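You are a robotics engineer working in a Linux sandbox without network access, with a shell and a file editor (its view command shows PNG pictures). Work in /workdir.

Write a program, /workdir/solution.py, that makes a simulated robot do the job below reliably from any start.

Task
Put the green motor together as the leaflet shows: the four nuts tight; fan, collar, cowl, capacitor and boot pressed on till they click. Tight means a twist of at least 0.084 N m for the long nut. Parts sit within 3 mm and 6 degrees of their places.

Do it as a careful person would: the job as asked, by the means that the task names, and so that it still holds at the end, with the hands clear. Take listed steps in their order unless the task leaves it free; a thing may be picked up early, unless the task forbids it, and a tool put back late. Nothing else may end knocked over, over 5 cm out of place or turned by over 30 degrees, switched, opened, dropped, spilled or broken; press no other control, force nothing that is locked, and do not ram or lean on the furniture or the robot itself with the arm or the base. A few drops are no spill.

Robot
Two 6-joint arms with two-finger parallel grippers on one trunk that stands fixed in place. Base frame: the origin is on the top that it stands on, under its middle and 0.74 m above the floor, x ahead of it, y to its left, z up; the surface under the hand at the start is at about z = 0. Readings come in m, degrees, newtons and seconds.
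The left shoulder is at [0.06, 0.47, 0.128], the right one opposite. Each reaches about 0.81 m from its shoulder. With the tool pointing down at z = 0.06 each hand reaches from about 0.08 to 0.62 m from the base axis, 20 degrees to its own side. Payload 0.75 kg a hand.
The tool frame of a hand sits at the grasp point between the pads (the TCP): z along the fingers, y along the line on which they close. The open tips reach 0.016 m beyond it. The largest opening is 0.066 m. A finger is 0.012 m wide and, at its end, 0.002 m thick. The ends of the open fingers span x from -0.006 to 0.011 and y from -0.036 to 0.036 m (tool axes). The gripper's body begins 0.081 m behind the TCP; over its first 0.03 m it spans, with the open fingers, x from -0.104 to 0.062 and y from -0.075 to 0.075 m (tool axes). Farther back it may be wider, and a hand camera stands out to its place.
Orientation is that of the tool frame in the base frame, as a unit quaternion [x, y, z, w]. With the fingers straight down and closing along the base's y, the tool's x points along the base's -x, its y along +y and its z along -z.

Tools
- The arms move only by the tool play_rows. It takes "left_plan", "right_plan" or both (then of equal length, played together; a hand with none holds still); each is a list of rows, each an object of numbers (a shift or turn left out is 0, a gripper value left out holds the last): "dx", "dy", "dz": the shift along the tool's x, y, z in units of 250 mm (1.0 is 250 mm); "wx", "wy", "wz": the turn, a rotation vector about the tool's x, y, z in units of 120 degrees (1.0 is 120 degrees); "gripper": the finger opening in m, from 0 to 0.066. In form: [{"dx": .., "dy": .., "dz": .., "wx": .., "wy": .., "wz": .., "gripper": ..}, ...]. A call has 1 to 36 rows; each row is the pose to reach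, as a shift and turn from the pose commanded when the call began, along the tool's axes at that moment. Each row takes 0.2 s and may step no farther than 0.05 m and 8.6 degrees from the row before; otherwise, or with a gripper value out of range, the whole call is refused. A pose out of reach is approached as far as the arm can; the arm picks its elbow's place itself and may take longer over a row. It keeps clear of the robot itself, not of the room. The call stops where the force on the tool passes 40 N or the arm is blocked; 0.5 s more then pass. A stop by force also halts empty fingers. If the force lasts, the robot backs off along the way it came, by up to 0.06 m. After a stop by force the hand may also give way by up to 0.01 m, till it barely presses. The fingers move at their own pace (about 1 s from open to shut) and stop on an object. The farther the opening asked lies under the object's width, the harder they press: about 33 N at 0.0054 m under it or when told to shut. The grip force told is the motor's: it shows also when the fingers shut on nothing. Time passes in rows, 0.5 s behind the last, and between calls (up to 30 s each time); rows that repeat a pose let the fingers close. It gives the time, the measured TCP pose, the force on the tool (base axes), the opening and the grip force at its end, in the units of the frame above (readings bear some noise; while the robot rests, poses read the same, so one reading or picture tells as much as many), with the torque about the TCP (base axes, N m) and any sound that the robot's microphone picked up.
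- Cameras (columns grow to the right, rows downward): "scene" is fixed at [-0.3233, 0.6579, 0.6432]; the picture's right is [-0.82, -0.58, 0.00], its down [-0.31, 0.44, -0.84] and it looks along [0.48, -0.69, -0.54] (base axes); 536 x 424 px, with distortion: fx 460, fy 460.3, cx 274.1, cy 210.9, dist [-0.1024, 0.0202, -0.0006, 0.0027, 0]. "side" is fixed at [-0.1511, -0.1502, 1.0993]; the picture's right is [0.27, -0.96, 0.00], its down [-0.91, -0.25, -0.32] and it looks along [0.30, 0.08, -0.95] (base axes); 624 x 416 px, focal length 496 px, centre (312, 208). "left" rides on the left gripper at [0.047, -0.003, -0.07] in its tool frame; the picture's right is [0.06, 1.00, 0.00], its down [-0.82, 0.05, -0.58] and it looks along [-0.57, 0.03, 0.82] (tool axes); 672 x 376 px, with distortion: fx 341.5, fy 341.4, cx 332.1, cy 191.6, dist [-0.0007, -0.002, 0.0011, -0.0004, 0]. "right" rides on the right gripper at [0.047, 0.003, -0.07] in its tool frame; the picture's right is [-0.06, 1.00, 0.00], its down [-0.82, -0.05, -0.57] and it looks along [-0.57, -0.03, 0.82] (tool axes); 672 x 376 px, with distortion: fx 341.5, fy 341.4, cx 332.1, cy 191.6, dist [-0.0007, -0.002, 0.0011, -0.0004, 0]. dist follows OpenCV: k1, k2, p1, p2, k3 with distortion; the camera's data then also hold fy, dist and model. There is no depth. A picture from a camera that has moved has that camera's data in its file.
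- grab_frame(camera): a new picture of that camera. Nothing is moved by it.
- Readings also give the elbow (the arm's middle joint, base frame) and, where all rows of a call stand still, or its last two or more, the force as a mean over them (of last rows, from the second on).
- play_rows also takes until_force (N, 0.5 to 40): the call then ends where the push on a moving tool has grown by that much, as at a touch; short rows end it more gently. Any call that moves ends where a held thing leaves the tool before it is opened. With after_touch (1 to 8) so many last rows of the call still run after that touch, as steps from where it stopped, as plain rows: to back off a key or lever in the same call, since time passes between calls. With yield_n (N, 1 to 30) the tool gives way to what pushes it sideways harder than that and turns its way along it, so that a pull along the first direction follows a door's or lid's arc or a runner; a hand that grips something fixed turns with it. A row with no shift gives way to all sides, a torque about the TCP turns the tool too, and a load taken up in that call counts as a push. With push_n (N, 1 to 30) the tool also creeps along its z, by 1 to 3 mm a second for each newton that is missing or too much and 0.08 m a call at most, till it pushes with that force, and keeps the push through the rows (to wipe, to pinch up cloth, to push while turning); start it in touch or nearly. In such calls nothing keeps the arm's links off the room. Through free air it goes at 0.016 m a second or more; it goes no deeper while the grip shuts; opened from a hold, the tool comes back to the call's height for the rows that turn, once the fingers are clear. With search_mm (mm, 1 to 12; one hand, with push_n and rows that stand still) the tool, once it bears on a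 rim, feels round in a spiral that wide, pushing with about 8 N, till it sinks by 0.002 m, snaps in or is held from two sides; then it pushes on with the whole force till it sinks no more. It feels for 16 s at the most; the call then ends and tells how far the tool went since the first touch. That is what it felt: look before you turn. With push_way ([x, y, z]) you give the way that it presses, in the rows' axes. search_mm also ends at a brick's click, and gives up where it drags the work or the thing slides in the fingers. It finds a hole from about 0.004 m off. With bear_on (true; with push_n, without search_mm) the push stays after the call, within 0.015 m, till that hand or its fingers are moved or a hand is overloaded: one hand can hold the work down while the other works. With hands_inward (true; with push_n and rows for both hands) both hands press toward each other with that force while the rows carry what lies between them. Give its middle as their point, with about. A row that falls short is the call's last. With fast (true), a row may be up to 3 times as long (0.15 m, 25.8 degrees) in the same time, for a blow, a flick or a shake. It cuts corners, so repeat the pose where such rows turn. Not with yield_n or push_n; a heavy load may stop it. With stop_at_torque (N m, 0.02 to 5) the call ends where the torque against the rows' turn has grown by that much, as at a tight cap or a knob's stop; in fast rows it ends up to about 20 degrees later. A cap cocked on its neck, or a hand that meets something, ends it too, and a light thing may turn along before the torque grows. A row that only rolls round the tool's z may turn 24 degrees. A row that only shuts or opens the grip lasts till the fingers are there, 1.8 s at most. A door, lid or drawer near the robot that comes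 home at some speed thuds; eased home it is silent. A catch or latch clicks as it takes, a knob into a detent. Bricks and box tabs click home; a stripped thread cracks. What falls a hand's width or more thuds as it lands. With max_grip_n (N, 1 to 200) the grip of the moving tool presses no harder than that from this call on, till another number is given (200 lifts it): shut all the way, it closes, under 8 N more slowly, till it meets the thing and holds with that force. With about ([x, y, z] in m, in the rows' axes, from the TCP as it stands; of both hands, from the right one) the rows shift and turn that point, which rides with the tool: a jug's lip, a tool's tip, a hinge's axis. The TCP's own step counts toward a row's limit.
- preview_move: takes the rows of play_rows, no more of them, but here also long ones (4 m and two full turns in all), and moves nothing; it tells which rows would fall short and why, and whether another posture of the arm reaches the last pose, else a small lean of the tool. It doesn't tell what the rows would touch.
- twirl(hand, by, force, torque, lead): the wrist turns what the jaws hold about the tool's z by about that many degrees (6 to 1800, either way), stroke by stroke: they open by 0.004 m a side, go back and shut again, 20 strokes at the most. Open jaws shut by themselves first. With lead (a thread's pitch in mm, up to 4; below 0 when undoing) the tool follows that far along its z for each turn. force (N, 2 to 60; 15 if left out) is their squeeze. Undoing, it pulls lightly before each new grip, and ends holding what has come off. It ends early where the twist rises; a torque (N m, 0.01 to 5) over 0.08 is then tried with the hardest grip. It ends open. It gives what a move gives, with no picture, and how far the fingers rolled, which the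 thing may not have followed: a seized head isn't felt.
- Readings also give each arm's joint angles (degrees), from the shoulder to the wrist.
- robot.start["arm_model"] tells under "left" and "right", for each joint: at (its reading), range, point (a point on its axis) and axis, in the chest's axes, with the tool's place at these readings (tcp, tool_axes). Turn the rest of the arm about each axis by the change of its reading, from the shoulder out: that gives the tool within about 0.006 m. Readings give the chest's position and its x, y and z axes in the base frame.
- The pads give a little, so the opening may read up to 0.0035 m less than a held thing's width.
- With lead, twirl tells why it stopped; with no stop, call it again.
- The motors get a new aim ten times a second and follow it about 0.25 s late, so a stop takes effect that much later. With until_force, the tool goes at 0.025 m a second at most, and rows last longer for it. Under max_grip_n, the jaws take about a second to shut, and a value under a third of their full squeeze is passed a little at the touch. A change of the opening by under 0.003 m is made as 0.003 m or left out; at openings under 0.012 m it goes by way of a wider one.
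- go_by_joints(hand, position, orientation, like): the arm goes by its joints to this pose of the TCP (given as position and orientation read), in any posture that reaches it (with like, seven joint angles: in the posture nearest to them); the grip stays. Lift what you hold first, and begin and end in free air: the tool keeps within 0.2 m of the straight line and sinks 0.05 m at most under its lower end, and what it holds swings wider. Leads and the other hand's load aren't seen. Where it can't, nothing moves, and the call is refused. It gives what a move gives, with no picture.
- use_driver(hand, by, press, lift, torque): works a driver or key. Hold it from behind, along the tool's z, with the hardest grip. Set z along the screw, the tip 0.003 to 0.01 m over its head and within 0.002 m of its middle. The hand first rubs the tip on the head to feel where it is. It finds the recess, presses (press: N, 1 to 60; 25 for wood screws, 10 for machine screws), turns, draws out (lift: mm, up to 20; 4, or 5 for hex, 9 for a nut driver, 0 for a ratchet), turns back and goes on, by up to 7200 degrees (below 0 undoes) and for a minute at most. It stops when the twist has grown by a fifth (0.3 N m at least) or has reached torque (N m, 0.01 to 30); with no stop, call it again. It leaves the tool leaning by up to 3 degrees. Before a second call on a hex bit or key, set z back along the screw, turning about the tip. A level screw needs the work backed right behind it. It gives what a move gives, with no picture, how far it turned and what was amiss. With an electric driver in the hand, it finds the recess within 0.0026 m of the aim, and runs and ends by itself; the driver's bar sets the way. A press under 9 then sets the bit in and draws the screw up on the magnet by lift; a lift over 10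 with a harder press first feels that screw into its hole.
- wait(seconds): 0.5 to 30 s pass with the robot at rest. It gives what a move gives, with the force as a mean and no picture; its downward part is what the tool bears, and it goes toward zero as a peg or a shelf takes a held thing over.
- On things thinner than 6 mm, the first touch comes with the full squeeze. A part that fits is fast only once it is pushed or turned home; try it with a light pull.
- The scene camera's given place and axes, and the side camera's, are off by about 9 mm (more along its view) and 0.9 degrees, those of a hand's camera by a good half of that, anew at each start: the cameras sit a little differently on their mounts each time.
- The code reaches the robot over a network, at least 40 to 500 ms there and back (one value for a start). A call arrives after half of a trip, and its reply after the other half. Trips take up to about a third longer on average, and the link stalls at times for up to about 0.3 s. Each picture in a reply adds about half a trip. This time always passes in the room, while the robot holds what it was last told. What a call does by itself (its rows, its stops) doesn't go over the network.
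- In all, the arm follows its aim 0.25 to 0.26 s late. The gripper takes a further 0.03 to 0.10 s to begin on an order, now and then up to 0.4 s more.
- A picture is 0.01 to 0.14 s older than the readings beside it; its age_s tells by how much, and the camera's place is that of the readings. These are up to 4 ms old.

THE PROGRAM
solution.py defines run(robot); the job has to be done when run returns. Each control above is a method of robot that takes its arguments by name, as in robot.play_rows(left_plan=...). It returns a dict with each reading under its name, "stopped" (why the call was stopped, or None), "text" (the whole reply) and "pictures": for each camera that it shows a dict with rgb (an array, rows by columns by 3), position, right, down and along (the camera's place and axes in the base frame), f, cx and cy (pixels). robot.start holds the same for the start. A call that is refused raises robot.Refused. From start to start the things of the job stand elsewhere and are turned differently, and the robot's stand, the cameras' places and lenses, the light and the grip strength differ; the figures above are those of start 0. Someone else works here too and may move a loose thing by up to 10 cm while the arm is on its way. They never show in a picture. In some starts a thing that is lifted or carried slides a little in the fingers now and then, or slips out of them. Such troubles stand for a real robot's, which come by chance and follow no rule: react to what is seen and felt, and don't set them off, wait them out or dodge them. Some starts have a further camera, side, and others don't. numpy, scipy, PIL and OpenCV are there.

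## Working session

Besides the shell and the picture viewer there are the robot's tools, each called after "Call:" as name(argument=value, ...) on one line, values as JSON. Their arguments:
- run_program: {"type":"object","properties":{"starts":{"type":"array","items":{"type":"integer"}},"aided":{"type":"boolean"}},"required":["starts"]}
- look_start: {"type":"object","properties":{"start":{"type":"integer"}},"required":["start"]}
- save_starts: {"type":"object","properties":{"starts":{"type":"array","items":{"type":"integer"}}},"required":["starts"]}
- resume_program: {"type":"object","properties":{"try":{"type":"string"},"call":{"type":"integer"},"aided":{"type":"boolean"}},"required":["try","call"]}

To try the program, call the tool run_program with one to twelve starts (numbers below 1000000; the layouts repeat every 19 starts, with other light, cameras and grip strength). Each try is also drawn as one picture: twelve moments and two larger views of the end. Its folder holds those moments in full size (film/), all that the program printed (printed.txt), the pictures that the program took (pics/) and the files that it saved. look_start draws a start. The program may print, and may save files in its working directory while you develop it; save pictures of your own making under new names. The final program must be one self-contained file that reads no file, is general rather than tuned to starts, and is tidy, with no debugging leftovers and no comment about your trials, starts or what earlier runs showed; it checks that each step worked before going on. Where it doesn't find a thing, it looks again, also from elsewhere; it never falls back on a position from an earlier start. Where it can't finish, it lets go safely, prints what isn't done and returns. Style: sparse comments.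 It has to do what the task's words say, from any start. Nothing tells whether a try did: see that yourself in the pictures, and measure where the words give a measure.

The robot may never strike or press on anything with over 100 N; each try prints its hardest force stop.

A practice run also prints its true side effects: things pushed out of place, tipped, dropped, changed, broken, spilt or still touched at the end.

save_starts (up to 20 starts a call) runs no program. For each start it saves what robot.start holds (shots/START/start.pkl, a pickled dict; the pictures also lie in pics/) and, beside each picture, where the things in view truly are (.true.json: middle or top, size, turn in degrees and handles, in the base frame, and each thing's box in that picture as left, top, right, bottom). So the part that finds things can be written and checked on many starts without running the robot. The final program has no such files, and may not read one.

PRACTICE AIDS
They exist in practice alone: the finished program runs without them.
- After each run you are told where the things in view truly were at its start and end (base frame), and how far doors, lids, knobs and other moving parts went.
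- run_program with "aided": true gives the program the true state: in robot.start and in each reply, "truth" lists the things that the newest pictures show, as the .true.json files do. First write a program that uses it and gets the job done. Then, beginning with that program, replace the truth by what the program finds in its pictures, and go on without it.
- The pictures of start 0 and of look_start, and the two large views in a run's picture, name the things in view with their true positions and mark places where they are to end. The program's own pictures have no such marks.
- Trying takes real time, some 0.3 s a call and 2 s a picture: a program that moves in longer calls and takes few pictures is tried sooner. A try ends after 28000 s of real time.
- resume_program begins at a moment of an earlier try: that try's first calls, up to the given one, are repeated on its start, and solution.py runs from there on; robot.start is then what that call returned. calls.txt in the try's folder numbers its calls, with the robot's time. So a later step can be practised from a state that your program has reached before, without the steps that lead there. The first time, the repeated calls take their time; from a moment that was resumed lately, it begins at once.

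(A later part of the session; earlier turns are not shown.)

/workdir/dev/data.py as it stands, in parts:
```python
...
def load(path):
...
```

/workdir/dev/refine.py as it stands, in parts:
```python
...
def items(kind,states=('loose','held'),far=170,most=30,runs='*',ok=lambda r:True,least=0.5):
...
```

View /workdir/v/a.png

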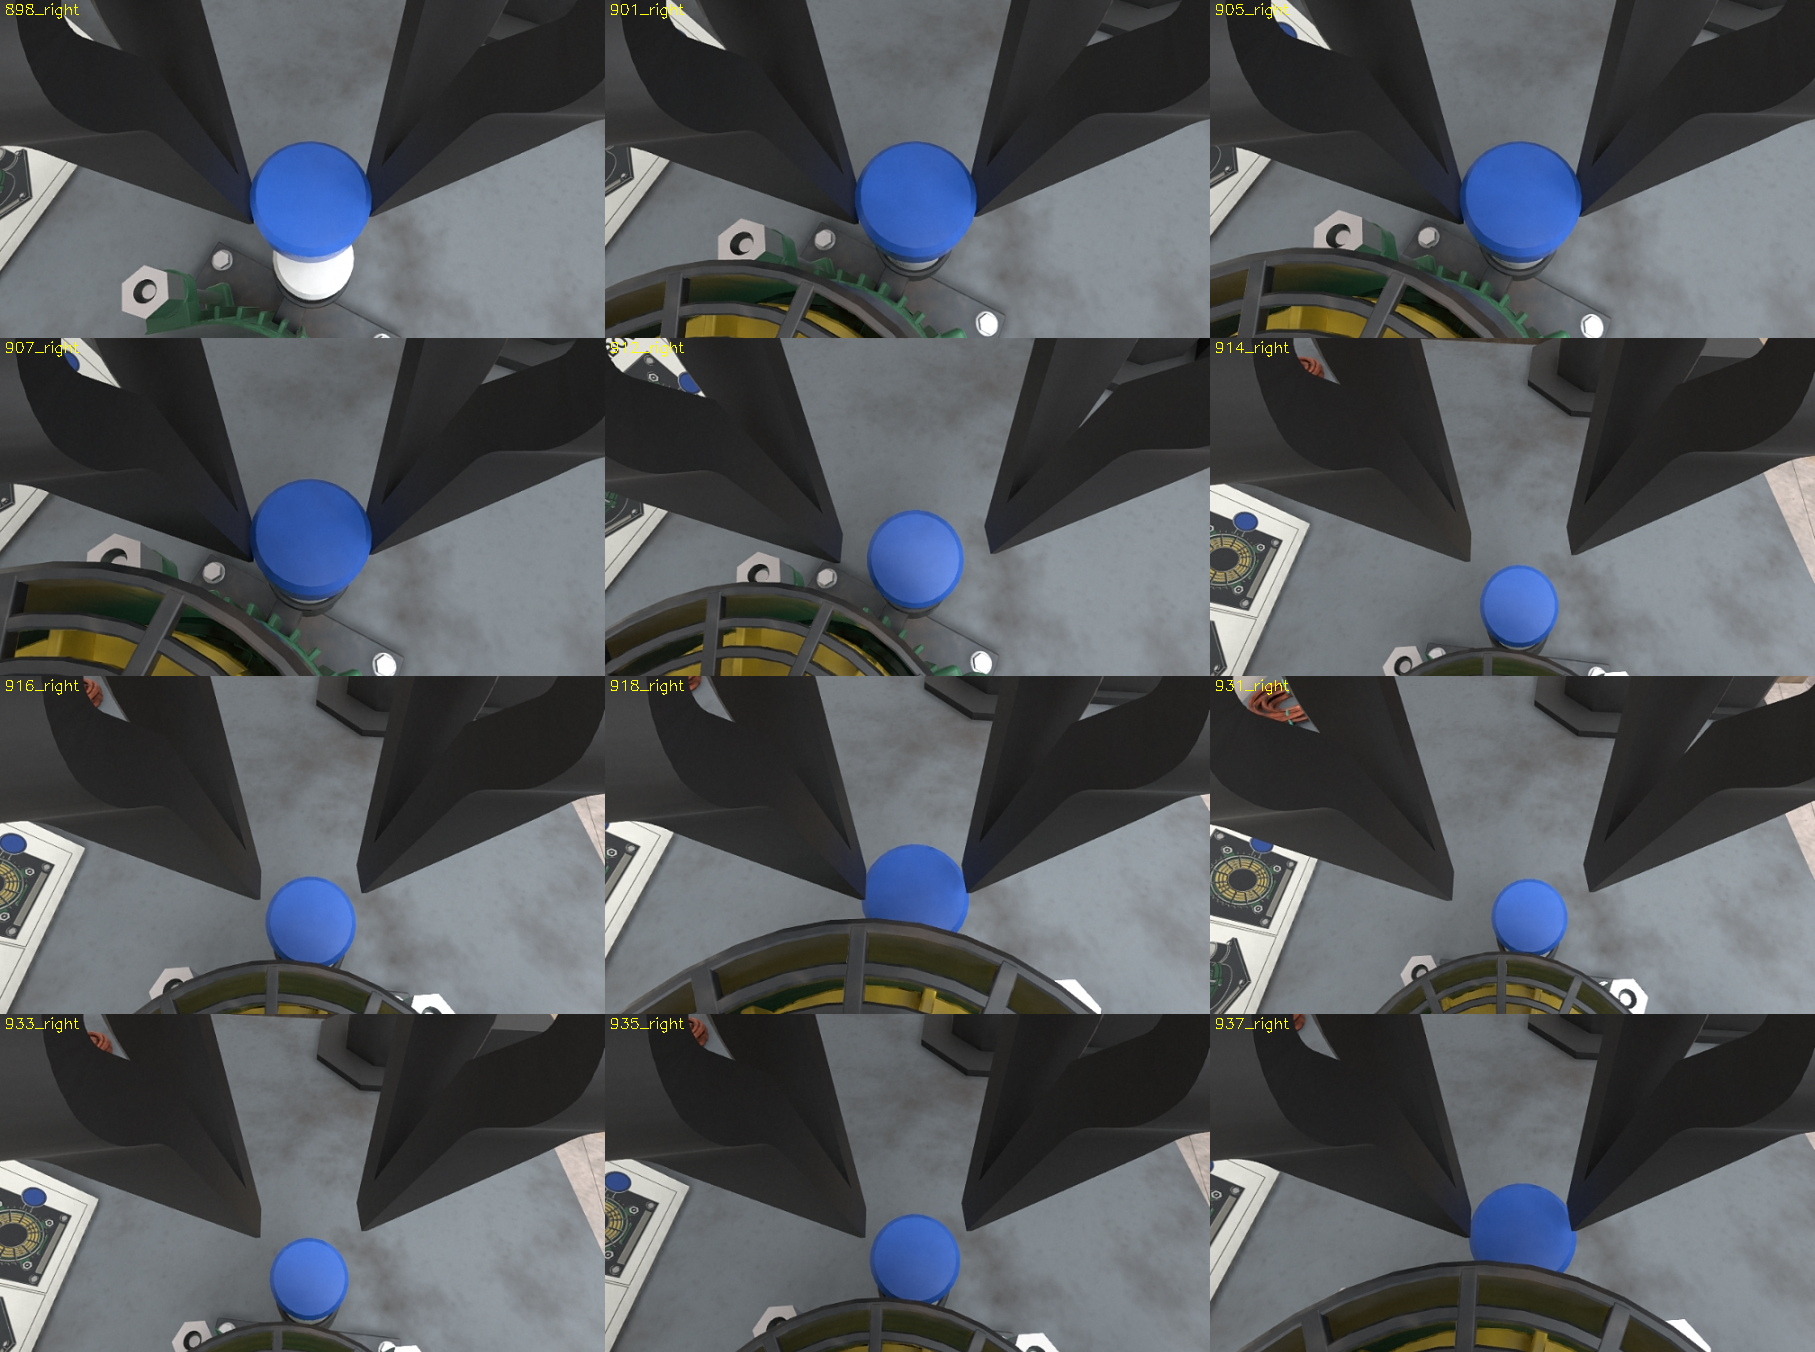

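```bash
cd /workdir; sed -n '985,1032p' runs/033_start117/calls.txt | tr '\n' ';'; cat > solution.py <<'EOF'
def run(robot):
    for cam in ("left", "right", "scene"):
        r = robot.grab_frame(camera=cam)
        for t in r.get("truth") or []:
            if any(k in t["name"] for k in ("collar", "boot", "seal", "fan", "capacitor")):
                print(cam, {k: v for k, v in t.items() if k != "box"})
    print({k: v for k, v in robot.start.items() if k in ("heard", "stopped", "left_position", "right_position")})
EOF
```

```text
985 1980.8 s play_rows;986 1980.9 s grab_frame;987 1982.4 s play_rows;988 1982.6 s grab_frame;989 1984.1 s play_rows;990 1985.9 s play_rows;991 1985.9 s grab_frame;992 1992.4 s play_rows;993 1992.4 s grab_frame;994 1994.1 s play_rows;995 1995.1 s play_rows;996 1995.2 s grab_frame;997 1996.7 s play_rows;998 1996.8 s grab_frame;999 1999.1 s play_rows;1000 1999.2 s grab_frame;1001 2001.1 s play_rows;1002 2002.1 s play_rows;1003 2003.7 s play_rows;1004 2004.5 s go_by_joints;1005 2004.6 s grab_frame;1006 2006.7 s play_rows;1007 2006.8 s grab_frame;1008 2008.9 s play_rows;1009 2009.0 s grab_frame;1010 2011.0 s play_rows;1011 2011.8 s play_rows;1012 2012.6 s play_rows;1013 2013.4 s play_rows;1014 2013.4 s grab_frame;1015 2014.7 s play_rows;1016 2016.3 s play_rows;1017 2018.1 s play_rows;1018 2019.9 s play_rows;1019 2021.7 s play_rows;1020 2023.4 s play_rows;1021 2025.2 s play_rows;1022 2027.0 s play_rows;1023 2028.8 s play_rows;1024 2029.8 s play_rows;1025 2030.9 s play_rows;1026 2031.9 s play_rows;1027 2033.5 s play_rows;1028 2034.3 s go_by_joints;1029 2034.3 s grab_frame;1030 2035.9 s play_rows;1031 2036.0 s grab_frame;1032 2037.9 s play_rows;
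```

Call:
resume_program(try="033_start117", call=1006, aided=true)

```text
start 117: the program ran to its end; ended at 2007 s after 3 calls; force stops 0; side effects: none; picture: runs/034_start117/film.png
truly, at the start (base frame, m): cleaned rotor middle [0.23, 0.155, 0.091], turned -90.0 degrees; white grease slinger middle [0.132, 0.089, 0.004], turned -59.0 degrees; sealed motor bearing middle [0.047, 0.075, 0.004], turned -68.0 degrees; green end shield middle [0.325, 0.285, 0.012], turned -113.0 degrees; black dust seal middle [0.131, -0.221, 0.004], turned -89.0 degrees; long nut middle [0.005, 0.161, 0.007], turned -99.0 degrees; long nut middle [0.018, 0.293, 0.007], turned -61.0 degrees; long nut middle [0.174, 0.224, 0.007], turned -73.0 degrees; yellow cooling fan middle [0.133, -0.13, 0.011], turned -94.0 degrees; red fan collar middle [0.022, -0.28, 0.005], turned -98.0 degrees; black fan cowl middle [0.292, -0.288, 0.034], turned -96.0 degrees; white motor capacitor middle [0.249, -0.13, 0.028], turned -66.0 degrees; blue capacitor boot middle [0.156, -0.332, 0.008], turned -87.0 degrees; stripped grey stator middle [0.56, 0.44, 0.024], turned -70.0 degrees; scrap tray middle [0.22, 0.65, 0.013], turned -90.0 degrees; winding wire coil middle [0.55, -0.4, 0.009], turned -70.0 degrees
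truly, at the end (base frame, m): cleaned rotor middle [0.19, -0.02, 0.097], turned -110.0 degrees; white grease slinger middle [0.19, -0.02, 0.11], turned 54.0 degrees; sealed motor bearing middle [0.19, -0.02, 0.118], turned -18.0 degrees; green end shield middle [0.19, -0.02, 0.118], turned 180.0 degrees; black dust seal middle [0.19, -0.02, 0.134], turned -100.0 degrees; long nut middle [0.23, 0.02, 0.122], turned -43.0 degrees; long nut middle [0.15, 0.02, 0.122], turned -7.0 degrees; long nut middle [0.23, -0.06, 0.122], turned -21.0 degrees; yellow cooling fan middle [0.19, -0.02, 0.158], turned -95.0 degrees; red fan collar middle [0.19, -0.02, 0.173], turned 117.0 degrees; black fan cowl middle [0.292, -0.288, 0.034], turned -96.0 degrees; white motor capacitor middle [0.249, -0.13, 0.028], turned -66.0 degrees; blue capacitor boot middle [0.156, -0.332, 0.008], turned -87.0 degrees; motor leaflet middle [0.468, -0.057, 0.133], turned -90.0 degrees; scrap tray middle [0.22, 0.65, 0.013], turned -90.0 degrees; stripped grey stator middle [0.56, 0.44, 0.024], turned -70.0 degrees
], 'size': [0.03, 0.03, 0.056], 'yaw': -66.0, 'tilt': 0, 'foot_top_z': [0.0, 0.056]}
left {'name': 'blue capacitor boot', 'centre': [0.156, -0.332, 0.008], 'size': [0.036, 0.036, 0.015], 'yaw': -87.0, 'tilt': 0, 'foot_top_z': [0.0, 0.015]}
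right {'name': 'sealed motor bearing', 'centre': [0.19, -0.02, 0.118], 'size': [0.026, 0.026, 0.008], 'yaw': -18.0, 'tilt': 0, 'foot_top_z': [0.114, 0.122]}
right {'name': 'black dust seal', 'centre': [0.19, -0.02, 0.134], 'size': [0.02, 0.02, 0.008], 'yaw': -100.0, 'tilt': 0, 'foot_top_z': [0.13, 0.138]}
right {'name': 'yellow cooling fan', 'centre': [0.19, -0.02, 0.158], 'size': [0.074, 0.074, 0.022], 'yaw': -95.0, 'tilt': 0, 'foot_top_z': [0.147, 0.169]}
right {'name': 'red fan collar', 'centre': [0.19, -0.02, 0.173], 'size': [0.017, 0.017, 0.009], 'yaw': 117.0, 'tilt': 180, 'foot_top_z': [0.169, 0.178]}
right {'name': 'black fan cowl', 'centre': [0.292, -0.288, 0.034], 'size': [0.088, 0.088, 0.068], 'yaw': -96.0, 'tilt': 0, 'foot_top_z': [0.0, 0.069]}
right {'name': 'white motor capacitor', 'centre': [0.249, -0.13, 0.028], 'size': [0.03, 0.03, 0.056], 'yaw': -66.0, 'tilt': 0, 'foot_top_z': [0.0, 0.056]}
right {'name': 'blue capacitor boot', 'centre': [0.156, -0.332, 0.008], 'size': [0.036, 0.036, 0.015], 'yaw': -87.0, 'tilt': 0, 'foot_top_z': [0.0, 0.015]}
scene {'name': 'sealed motor bearing', 'centre': [0.19, -0.02, 0.118], 'size': [0.026, 0.026, 0.008], 'yaw': -18.0, 'tilt': 0, 'foot_top_z': [0.114, 0.122]}
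scene {'name': 'black dust seal', 'centre': [0.19, -0.02, 0.134], 'size': [0.02, 0.02, 0.008], 'yaw': -100.0, 'tilt': 0, 'foot_top_z': [0.13, 0.138]}
scene {'name': 'yellow cooling fan', 'centre': [0.19, -0.02, 0.158], 'size': [0.074, 0.074, 0.022], 'yaw': -95.0, 'tilt': 0, 'foot_top_z': [0.147, 0.169]}
scene {'name': 'red fan collar', 'centre': [0.19, -0.02, 0.173], 'size': [0.017, 0.017, 0.009], 'yaw': 117.0, 'tilt': 180, 'foot_top_z': [0.169, 0.178]}
scene {'name': 'black fan cowl', 'centre': [0.292, -0.288, 0.034], 'size': [0.088, 0.088, 0.068], 'yaw': -96.0, 'tilt': 0, 'foot_top_z': [0.0, 0.069]}
scene {'name': 'white motor capacitor', 'centre': [0.249, -0.13, 0.028], 'size': [0.03, 0.03, 0.056], 'yaw': -66.0, 'tilt': 0, 'foot_top_z': [0.0, 0.056]}
scene {'name': 'blue capacitor boot', 'centre': [0.156, -0.332, 0.008], 'size': [0.036, 0.036, 0.015], 'yaw': -87.0, 'tilt': 0, 'foot_top_z': [0.0, 0.015]}
{'stopped': None, 'left_position': [0.2383, 0.3382, 0.2856], 'right_position': [0.1884, -0.0139, 0.2438]}
```

```bash
cd /workdir; grep -H "tilt 1[0-9][0-9]" runs/*/log.txt | grep truth | awk '{print $1}' | cut -d: -f1 | uniq -c | head -40; grep -H "tilt 1[0-9][0-9]" runs/*/log.txt | grep truth | grep -E "bearing|seal|spacer|collar" | cut -c1-170 | awk -F: '!s[$1]++' | head -20
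```

```text
      2 runs/021_start13/log.txt
      3 runs/021_start15/log.txt
      2 runs/021_start16/log.txt
      1 runs/021_start17/log.txt
      2 runs/021_start18/log.txt
      1 runs/021_start19/log.txt
      2 runs/021_start20/log.txt
      3 runs/021_start21/log.txt
      1 runs/021_start22/log.txt
      3 runs/030_start72/log.txt
      4 runs/031_start82/log.txt
runs/021_start13/log.txt:[255 407s]   truth black dust seal [139, -257, 39] z [0.035, 0.043] yaw -72.0 tilt 180 
runs/021_start15/log.txt:[280 445s]   truth sealed motor bearing [-12, 123, 38] z [0.034, 0.042] yaw 35.0 tilt 180 
runs/021_start16/log.txt:[298 439s]   truth sealed motor bearing [-104, 188, 39] z [0.035, 0.043] yaw 163.0 tilt 180 
runs/021_start17/log.txt:[285 437s]   truth black dust seal [27, -172, 39] z [0.035, 0.043] yaw 24.0 tilt 179 
runs/021_start18/log.txt:[604 1154s]   truth red fan collar [-43, -97, 40] z [0.036, 0.045] yaw -17.0 tilt 180 
runs/021_start19/log.txt:[310 694s]   truth black dust seal [-32, -162, 38] z [0.034, 0.042] yaw -77.0 tilt 180 
runs/021_start20/log.txt:[471 670s]   truth red fan collar [23, -185, 39] z [0.034, 0.044] yaw -48.0 tilt 180 
runs/021_start21/log.txt:[245 353s]   truth black dust seal [206, -293, 39] z [0.035, 0.043] yaw 99.0 tilt 180 
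runs/031_start82/log.txt:[822 544s]   truth black dust seal [189, -21, 189] z [0.185, 0.193] yaw -26.0 tilt 179 
```

Call:
resume_program(try="033_start113", call=856, aided=true)

```text
start 113: the program ran to its end; ended at 1412 s after 3 calls; force stops 0; side effects: none; picture: runs/035_start113/film.png
truly, at the start (base frame, m): cleaned rotor middle [0.18, 0.155, 0.091], turned -90.0 degrees; white grease slinger middle [-0.06, 0.075, 0.004], turned -106.0 degrees; sealed motor bearing middle [0.005, 0.144, 0.004], turned -61.0 degrees; green end shield middle [0.162, 0.283, 0.012], turned -56.0 degrees; black dust seal middle [-0.043, -0.141, 0.004], turned -90.0 degrees; brass spacer middle [-0.03, -0.209, 0.004], turned -89.0 degrees; long nut middle [0.048, 0.251, 0.007], turned -90.0 degrees; long nut middle [-0.046, 0.241, 0.007], turned -76.0 degrees; long nut middle [-0.052, 0.204, 0.007], turned -105.0 degrees; long nut middle [-0.008, 0.284, 0.007], turned -90.0 degrees; yellow cooling fan middle [0.073, -0.217, 0.011], turned -97.0 degrees; red fan collar middle [-0.029, -0.279, 0.005], turned -121.0 degrees; black fan cowl middle [0.309, -0.289, 0.034], turned -62.0 degrees; white motor capacitor middle [0.189, -0.161, 0.028], turned -68.0 degrees; blue capacitor boot middle [0.069, -0.32, 0.008], turned -103.0 degrees; winding wire coil middle [0.5, -0.4, 0.009], turned -70.0 degrees
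truly, at the end (base frame, m): cleaned rotor middle [0.14, -0.02, 0.097], turned -99.0 degrees; white grease slinger middle [0.14, -0.02, 0.11], turned 133.0 degrees; sealed motor bearing middle [0.14, -0.02, 0.118], turned -3.0 degrees; green end shield middle [0.14, -0.02, 0.118], turned -90.0 degrees; black dust seal middle [0.14, -0.02, 0.134], turned -156.0 degrees; long nut middle [0.1, 0.02, 0.122], turned 3.0 degrees; long nut middle [0.1, -0.06, 0.122], turned -20.0 degrees; long nut middle [0.18, 0.02, 0.122], turned 19.0 degrees; long nut middle [0.18, -0.06, 0.122], turned -80.0 degrees; yellow cooling fan middle [0.14, -0.02, 0.158], turned -100.0 degrees; red fan collar middle [0.14, -0.02, 0.173], turned -153.0 degrees; black fan cowl middle [0.14, -0.02, 0.149], turned -23.0 degrees; white motor capacitor middle [0.14, -0.094, 0.082], turned -46.0 degrees; blue capacitor boot middle [0.14, -0.092, 0.111], turned 114.0 degrees; motor leaflet middle [0.422, 0.041, 0.133], turned -84.0 degrees; stripped grey stator middle [0.51, 0.44, 0.024], turned -70.0 degrees
e': [0.03, 0.03, 0.056], 'yaw': -46.0, 'tilt': 1, 'foot_top_z': [0.054, 0.11]}
left {'name': 'blue capacitor boot', 'centre': [0.14, -0.092, 0.111], 'size': [0.036, 0.036, 0.015], 'yaw': 114.0, 'tilt': 15, 'foot_top_z': [0.099, 0.124]}
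right {'name': 'sealed motor bearing', 'centre': [0.14, -0.02, 0.118], 'size': [0.026, 0.026, 0.008], 'yaw': -3.0, 'tilt': 0, 'foot_top_z': [0.114, 0.122]}
right {'name': 'black dust seal', 'centre': [0.14, -0.02, 0.134], 'size': [0.02, 0.02, 0.008], 'yaw': -156.0, 'tilt': 0, 'foot_top_z': [0.13, 0.138]}
right {'name': 'yellow cooling fan', 'centre': [0.14, -0.02, 0.158], 'size': [0.074, 0.074, 0.022], 'yaw': -100.0, 'tilt': 0, 'foot_top_z': [0.147, 0.169]}
right {'name': 'red fan collar', 'centre': [0.14, -0.02, 0.173], 'size': [0.017, 0.017, 0.009], 'yaw': -153.0, 'tilt': 0, 'foot_top_z': [0.169, 0.178]}
right {'name': 'black fan cowl', 'centre': [0.14, -0.02, 0.149], 'size': [0.088, 0.088, 0.068], 'yaw': -23.0, 'tilt': 0, 'foot_top_z': [0.115, 0.183]}
right {'name': 'white motor capacitor', 'centre': [0.14, -0.094, 0.082], 'size': [0.03, 0.03, 0.056], 'yaw': -46.0, 'tilt': 1, 'foot_top_z': [0.054, 0.11]}
right {'name': 'blue capacitor boot', 'centre': [0.14, -0.092, 0.111], 'size': [0.036, 0.036, 0.015], 'yaw': 114.0, 'tilt': 15, 'foot_top_z': [0.099, 0.124]}
scene {'name': 'sealed motor bearing', 'centre': [0.14, -0.02, 0.118], 'size': [0.026, 0.026, 0.008], 'yaw': -3.0, 'tilt': 0, 'foot_top_z': [0.114, 0.122]}
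scene {'name': 'black dust seal', 'centre': [0.14, -0.02, 0.134], 'size': [0.02, 0.02, 0.008], 'yaw': -156.0, 'tilt': 0, 'foot_top_z': [0.13, 0.138]}
scene {'name': 'yellow cooling fan', 'centre': [0.14, -0.02, 0.158], 'size': [0.074, 0.074, 0.022], 'yaw': -100.0, 'tilt': 0, 'foot_top_z': [0.147, 0.169]}
scene {'name': 'red fan collar', 'centre': [0.14, -0.02, 0.173], 'size': [0.017, 0.017, 0.009], 'yaw': -153.0, 'tilt': 0, 'foot_top_z': [0.169, 0.178]}
scene {'name': 'black fan cowl', 'centre': [0.14, -0.02, 0.149], 'size': [0.088, 0.088, 0.068], 'yaw': -23.0, 'tilt': 0, 'foot_top_z': [0.115, 0.183]}
scene {'name': 'white motor capacitor', 'centre': [0.14, -0.094, 0.082], 'size': [0.03, 0.03, 0.056], 'yaw': -46.0, 'tilt': 1, 'foot_top_z': [0.054, 0.11]}
scene {'name': 'blue capacitor boot', 'centre': [0.14, -0.092, 0.111], 'size': [0.036, 0.036, 0.015], 'yaw': 114.0, 'tilt': 15, 'foot_top_z': [0.099, 0.124]}
{'stopped': None, 'left_position': [0.2413, 0.3428, 0.2773], 'right_position': [0.1461, -0.0986, 0.1507]}
```

```bash
cd /workdir; cp /tmp/final_033.py solution.py; ls runs/021_start15 | head; ls runs/021_start15/pics 2>/dev/null | wc -l; ls runs/031_start82/pics | wc -l; grep -n "truth black dust seal" runs/031_start82/log.txt | head; grep -n "truth sealed motor bearing" runs/021_start15/log.txt runs/021_start16/log.txt | head; cat dev/zz.py; df -h /workdir | tail -1
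```

```text
calls.txt
film
film.png
log.txt
o
pics
printed.txt
rec000.pkl
rec001.pkl
rec002.pkl
410
182
936:[822 544s]   truth black dust seal [189, -21, 189] z [0.185, 0.193] yaw -26.0 tilt 179 
945:[824 548s]   truth black dust seal [189, -21, 181] z [0.174, 0.188] yaw -31.0 tilt 165 
952:[830 564s]   truth black dust seal [189, -21, 179] z [0.171, 0.187] yaw -31.0 tilt 158 
970:[851 613s]   truth black dust seal [190, -20, 134] z [0.13, 0.138] yaw -26.0 tilt 180 
runs/021_start15/log.txt:318:[280 445s]   truth sealed motor bearing [-12, 123, 38] z [0.034, 0.042] yaw 35.0 tilt 180 
runs/021_start16/log.txt:349:[298 439s]   truth sealed motor bearing [-104, 188, 39] z [0.035, 0.043] yaw 163.0 tilt 180 
import sys,cv2,numpy as np
# zz.py out cols half scale file:x:y ...  (x,y in the upright picture)
out,cols,half,sc=sys.argv[1],int(sys.argv[2]),int(sys.argv[3]),float(sys.argv[4]); ims=[]
for a in sys.argv[5:]:
    f,x,y=a.split(':'); x,y=int(x),int(y)
    im=cv2.imread(f); im=im[::-1,::-1] if '/pics/' in f else im
    im=cv2.copyMakeBorder(im,half,half,half,half,0)[y:y+2*half,x:x+2*half]
    im=cv2.resize(im,None,fx=sc,fy=sc,interpolation=cv2.INTER_CUBIC); cv2.putText(im,f.split('start')[-1].replace('/pics/',':')[:-4],(4,14),0,0.5,(0,255,255),1); ims.append(im)
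while len(ims)%cols: ims.append(0*ims[0])
cv2.imwrite(out,np.vstack([np.hstack(ims[i:i+cols]) for i in range(0,len(ims),cols)]))
/dev/vda        252G   28G   54G  34% /
```

```bash
cd /workdir; export OMP_NUM_THREADS=1; python - <<'EOF'
import re,glob,os
def near(run,call):
    c=[(abs(int(os.path.basename(f)[:-4])-call),f) for f in glob.glob('runs/%s/o/*.jpg'%run)]
    return min(c)[1]
import pickle
def pics(run):
    # map call number to picture
    out={};n=0
    for f in sorted(glob.glob('runs/%s/rec*.pkl'%run)):
        fh=open(f,'rb')
        if f.endswith('000.pkl'): pickle.load(fh)
        while True:
            try: name,kw,d=pickle.load(fh)
            except EOFError: break
            n+=1
            if name=='grab_frame': yield n,list(d['pictures'].values())[0]['rgb'],d.get('truth')
import cv2,numpy as np
ims=[]
for run,name in (('021_start15','bearing'),('021_start13','dust seal'),('021_start18','collar')):
    got={}
    for n,rgb,truth in pics(run):
        for t in truth or []:
            if name in t['name'] and 0.02<t['centre'][2]<0.06 and (t['tilt']>170 or t['tilt']<10):
                got.setdefault(t['tilt']>170,(n,rgb))
    print(run,{k:v[0] for k,v in got.items()})
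    for k in (False,True):
        if k in got:
            im=got[k][1][::-1,::-1,::-1][160:290,275:405]
            im=cv2.resize((255*(im/255.)**0.7).astype(np.uint8),None,fx=3.5,fy=3.5,interpolation=cv2.INTER_CUBIC)
        else: im=np.zeros((455,455,3),np.uint8)
        cv2.putText(im,name+(' flipped' if k else ''),(4,16),0,0.6,(0,255,255),1); ims.append(im)
cv2.imwrite('v/a.png',np.vstack([np.hstack(ims[0::2]),np.hstack(ims[1::2])]))
EOF
```

```text
021_start15 {False: 258, True: 280}
021_start13 {False: 230, True: 255}
021_start18 {False: 576, True: 604}
```

View /workdir/v/a.png

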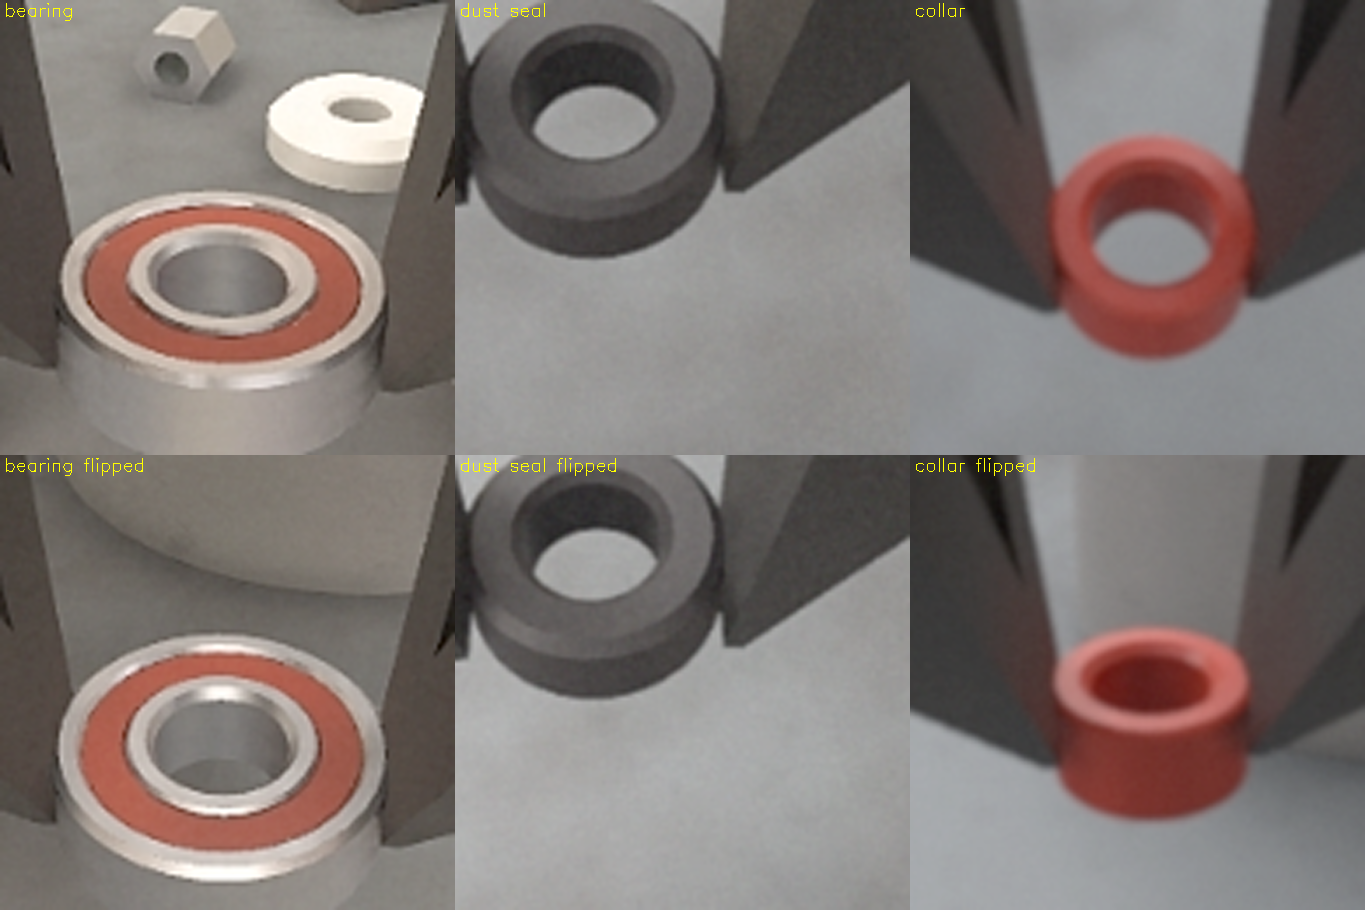

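```bash
cd /workdir; for r in runs/03[012]_start*; do grep -o "===== press [a-z ]* cpu" $r/log.txt | sed 's/===== press //; s/ cpu//' | sort | uniq -c | awk '$1>1{printf "%s:%s ", $2$3, $1}'; done; echo; grep -h -B1 "snap\|click" runs/032_start*/log.txt | grep -A1 "push\|touch" | head -0; sed -n '/^class Thing/,$p' src/e_world.py | sed -n '1,175p'
```

```text
dustseal:3 
class Thing:
    """A thing on the bench.

    glimpse is the eye that found it, till a second picture bears that out; last is where it was last known to be.
    Once it has fallen, sure sums up how much speaks for its being this way round.
    """

    def __init__(self, kind, place, state="loose"):
        self.kind, self.pose, self.state = kind, place, state
        self.missed = state == "lost"
        self.glimpse = self.last = None
        self.fallen, self.sure = False, 0.0

    def correct(self, step):
        self.pose = nudged(self.pose, step)

    @property
    def middle(self):
        return carry(self.pose, self.kind.middle)


class Linkage:
    """An arm as it truly stands: its base and joints are offset, and the joints bend under weight and wander."""
    WANDER = (0.035, 0.045, 0.045, 0.06, 0.06, 0.06)

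    def __init__(self, side, start, estimate):
        self.side, self.filter = side, estimate
        way = 1 if side == "left" else -1
        self.chain = Chain(1000 * np.array(start["chest position"]) + (60, 470 * way, 0), side == "left")
        self.nominal = copy.copy(self.chain)
        self.load = 0.0
        self.errors = np.zeros(18)
        self.q = None
        self.read(start)
        self.mount = pose()
        estimate.enter(self, variances((1.5, 1.5, 1.5, 3, 3, 2), (0.01, 0.04, 0.06, 0.25, 0.2, 0.1), self.WANDER,
                                       (5, 5, 5, 0.4, 0.4, 0.4), (5, 2, 0.8, 0.15, 0.4, 0.01)))

    def read(self, reply):
        side = self.side
        q = np.delete(np.array(reply[side + "_joint angles"], float), 2)
        place = 1000 * np.array(reply[side + "_position"])
        slopes = self.nominal.jacobian(q)[:3]
        q += slopes.T @ np.linalg.solve(slopes @ slopes.T + 4 * np.eye(3), place - self.nominal.tool(q)[:3, 3])
        self.stand(q)
        self.width = 1000 * reply[side + "_grip_width"]
        self.force = np.array(reply[side + "_contact_force"], float)

    def stand(self, q):
        if self.q is not None:
            keep = np.exp(-norm(q - self.q) / 40)
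            self.errors[12:] *= keep
            self.filter.fade(slice(self.span.start + 12, self.span.start + 18), keep, self.WANDER)
        self.q = q

    def correct(self, step):
        self.errors += step[:18]
        self.mount = nudged(self.mount, step[18:24])
        self.chain.base = nudged(self.chain.base, step[24:])

    def deviation(self, q):
        return self.errors[:6] + self.errors[6:12] * self.chain.moments(q, self.load) + self.errors[12:]

    @property
    def joints(self):
        return self.q + self.deviation(self.q)

    @property
    def tool(self):
        return self.chain.tool(self.joints)

    @property
    def camera(self):
        return self.tool @ self.mount

    def slopes(self):
        """How the camera's pose, in its own axes, depends on the errors."""
        own = np.kron(np.eye(2), self.tool[:3, :3].T) @ self.chain.jacobian(self.joints)
        joints = transfer(inverse(self.mount)) @ own
        base = transfer(inverse(self.camera) @ self.chain.base)
        return np.hstack([joints, joints * self.chain.moments(self.q, self.load), joints, np.eye(6), base])


STANDING = variances(8, 8, 0.1, 0.1, 0.1, 15)


class World:
    """The things on the bench, kept up to date from pictures."""

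    def __init__(self):
        self.filter = Filter()
        self.things, self.decoys = [], []

    def add(self, kind, place, state="loose", spread=STANDING):
        thing = Thing(kind, place, state)
        self.filter.enter(thing, spread)
        self.things.append(thing)
        return thing

    def put(self, thing, kind, place, spread=STANDING, glimpse=None):
        thing.kind, thing.pose, thing.state, thing.missed, thing.glimpse = kind, place, "loose", False, glimpse
        thing.last = thing.middle if glimpse is None else thing.last
        thing.fallen, thing.sure = thing.fallen or kind is not kind.base, 0.0
        self.filter.reset(thing, spread)

    def miss(self, thing):
        """Notes that a thing is not where it was booked; if it was only glimpsed there, that was a mistake."""
        thing.missed = True
        if thing.glimpse is not None:
            note("dismissed", thing.kind.name, thing.middle)  # dev
            thing.state = "lost"
            self.decoys.append((thing.kind, thing.middle))

    def of(self, kind, *states):
        return [t for t in self.things if t.kind.base is kind.base and (t.state in states or not states)]

    def present(self):
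        return [t for t in self.things if t.state in ("loose", "placed", "fixed")]

    def certain(self, view):
        return [t for t in self.present() if not t.missed and t not in view.doubts]

    def ground(self, points):
        """The height at which a small thing rests there: on the bench or on the housing's plate."""
        on_plate = [(np.abs(carry(inverse(t.pose), points)[..., :2]) < PLATE).all(-1) for t in self.of(HOUSING)]
        return PLATE_TOP * sum(on_plate)

    def shapes(self, view, things):
        back = inverse(view.camera)
        return [(t.kind.solids, back @ t.pose) for t in things] + [(MAST + PEDESTALS, back)]

    def in_front(self, view, kind, place, thing=None):
        """The shapes that may hide a part of a thing at this place in the camera's frame."""
        middle, near = carry(place, kind.middle), []
        for other in self.present() if thing in self.things else self.certain(view):
            there = carry(inverse(view.camera), other.middle)
            cone = np.arcsin(min(1, other.kind.size / norm(there))) + np.arcsin(min(1, kind.size / norm(middle)))
            if other is not thing and np.arccos(min(1, unit(there) @ unit(middle))) < cone:
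                near.append(other)
        return view.screens + self.shapes(view, near)

    def expect(self, view, thing):
        place = inverse(view.camera) @ thing.pose
        rows = self.filter.rows((view.arm, -transfer(inverse(place)) @ view.arm.slopes()))
        if thing in self.things:
            rows[:, thing.span] = np.eye(6)
        return place, rows, rows @ self.filter.spread @ rows.T

    def accept(self, view, thing, fit, limit=30.0):
        place, rows, _ = self.expect(view, thing)
        sight = np.r_[inverse(place)[:3, 3] - thing.kind.middle, 0, 0, 0]
        blur = variances([0.12] * 3, [0.15] * 3) + np.outer(sight, sight) * (0.12 / thing.kind.radius + 0.002) ** 2
        correction, certainty, fit.surprise = self.filter.weigh(rows, place, fit, blur)
        if fit.surprise > limit:
            return False
        self.filter.correct(correction, certainty)
        view.camera = view.arm.camera
        return True

    def match(self, view, thing, extra=0.0):
        """Fits a thing near where it is expected."""
        place, _, spread = self.expect(view, thing)
        spread = 2 * spread + variances([0.3] * 3, [0.3] * 3) + extra
        return locate(view, thing.kind, place, spread, self.in_front(view, thing.kind, place, thing))

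    def either_way(self, view, thing):
        """Books a fallen part the other way round once the pictures suit that better."""
        kind, ways = thing.kind, []
        about = pose((2 * kind.middle[0], 0, 0), rz(180)) if kind.on_side else pose()
        for thing.kind, thing.pose in ((kind, thing.pose), (kind.twin, thing.pose @ about)):
            ways.append((thing.kind, thing.pose, self.match(view, thing, variances(1.5, 1.5, 0.1, 0.1, 0.1, 2))))
        counts, scores = np.array([(fit.count, fit.score) for *_, fit in ways]).T
        if counts.min() > 30 and scores.max() > 0.6:
            thing.sure += counts * (scores - 0.5) @ (1, -1) / counts.max()
        note("either way", kind.name, type(kind).__name__, counts, scores, thing.sure)  # dev
```

```bash
cd /workdir; grep -l "===== press dust seal" runs/03[012]_start*/log.txt | while read f; do echo $f $(grep -c "===== press dust seal" $f); done; f=$(for f in runs/03[012]_start*/log.txt; do [ $(grep -c "===== press dust seal" $f) -ge 3 ] && echo $f; done); echo $f; sed -n '/===== gate dust seal/,/===== spacer/p' $f | grep -v "settle\|route\|leeway\| view " | cut -c1-190 | head -70
```

```text
runs/030_start59/log.txt 1
runs/030_start60/log.txt 1
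runs/030_start61/log.txt 1
runs/030_start69/log.txt 3
runs/031_start62/log.txt 1
runs/031_start73/log.txt 1
runs/031_start75/log.txt 1
runs/031_start77/log.txt 1
runs/031_start80/log.txt 1
runs/031_start82/log.txt 1
runs/032_start100/log.txt 1
runs/032_start102/log.txt 1
runs/032_start106/log.txt 1
runs/032_start107/log.txt 1
runs/032_start110/log.txt 1
runs/030_start69/log.txt
[691 986s] ===== gate dust seal cpu 133 real 2913
[692 988s] gate 179.0 foot 172.37 off [ 1.08  1.43 -0.44] [ 0.2 -4.7  1.2]
[693 988s] feel dust seal 0.5 0.51 1.0 [-0.38 -0.7   2.19  1.07 -0.74  0.05]
[693 988s] feel dust seal 1.2 0.52 1.0 [ 0.02 -0.    4.    3.35 -1.98  0.22]
[693 988s] feel dust seal 3.5 0.51 1.0 [ 0.05  0.04  4.15  3.52 -2.11  0.39]
[693 988s] feel dust seal 2 0.52 1.0 [ 0.04  0.02  4.06  3.48 -2.1   0.07]
[693 988s] feel dust seal 1 0.54 1.0 [ 0.02 -0.01  4.    3.25 -2.02  0.14]
[693 988s]   truth black dust seal [140, -19, 181] z [0.175, 0.186] yaw 80.0 tilt 6 
[694 992s] near 135.71 [0.8 4.7 0.5]
[695 994s] seat 127.71 [-0.8  0.1  3.2]
[699 998s] along dust seal 0.74 175.34 None 129.97
[699 998s] checked dust seal None None [  0.24   0.06  48.84  -0.    -0.   158.77]
[699 998s]   truth black dust seal [141, -19, 179] z [0.171, 0.187] yaw 84.0 tilt 18 
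[699 998s] ===== press dust seal cpu 137 real 2974
[699 998s] TROUBLE no free way for the right hand 
[703 1013s] ===== dust seal cpu 142 real 3010
[705 1017s] along dust seal 0.73 175.02 None 178.8
[705 1017s] checked dust seal None None [  0.23   0.06  47.52  -0.     0.   157.87]
[705 1017s]   truth black dust seal [141, -19, 179] z [0.171, 0.187] yaw 84.0 tilt 18 
[705 1017s] ===== press dust seal cpu 144 real 3021
[715 1035s] reply play_rows {'stopped': 'stopped in row 20 (right hand): the force on the tool passed its limit at 43 N (the readings are from after the stop); the commanded pose is now the 
[715 1035s] stopped right stopped in row 20 (right hand): the force on the tool passed its limit at 43 N (the readings are from after the stop); the commanded pose is now the measured one []
[716 1036s] TROUBLE the right hand was stopped on its way 
[720 1044s] ===== dust seal cpu 147 real 3101
[722 1047s] along dust seal 0.8 174.8 0.63 174.92
[722 1047s] checked dust seal 0.63 0.9 [  0.25   0.07  47.29  -0.    -0.   157.27]
[722 1047s]   truth black dust seal [140, -20, 178] z [0.171, 0.185] yaw 84.0 tilt 12 
[722 1047s] ===== press dust seal cpu 149 real 3111
[733 1067s] touch 129.73 13.5 [ -0.69   0.99 -51.06] [ 0.1 -2.1  4.5]
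[734 1069s] push 14 129.81 [ -0.7    1.02 -50.98] [ 0.2 -0.1 16.4]
[740 1076s] along dust seal 0.7 130.78 0.68 130.14
[740 1076s] checked dust seal 0.68 1.0 [  0.     0.     0.64  -0.    -0.   157.27]
[740 1076s]   truth black dust seal [140, -20, 134] z [0.13, 0.138] yaw 94.0 tilt 0 
[740 1076s] ===== spacer cpu 153 real 3188
```

```bash
cd /workdir; export OMP_NUM_THREADS=1; awk '/grab_frame/{n++; if ($1>=478 && $1<=512) printf "%s:%s ", n, $1}' runs/033_start123/calls.txt; echo; f=$(ls runs/033_start123/pics/*.png | awk -F/ '{split($NF,a,"_"); print a[1]+0, $0}' | sort -n | awk '$1>=530 && $1<=560{print $2}'); echo $f | tr ' ' '\n' | xargs -n1 basename | tr '\n' ' '; python dev/zz.py v/a.png 5 70 2.6 $(for x in $f; do echo $x:338:235; done)
```

```text
92:485 93:488 94:491 95:495 96:497 97:501 98:504 99:506 100:508 101:511 
534_right.png 538_right.png 541_right.png 545_right.png 547_right.png 551_right.png 554_right.png 556_right.png 559_right.png 
```

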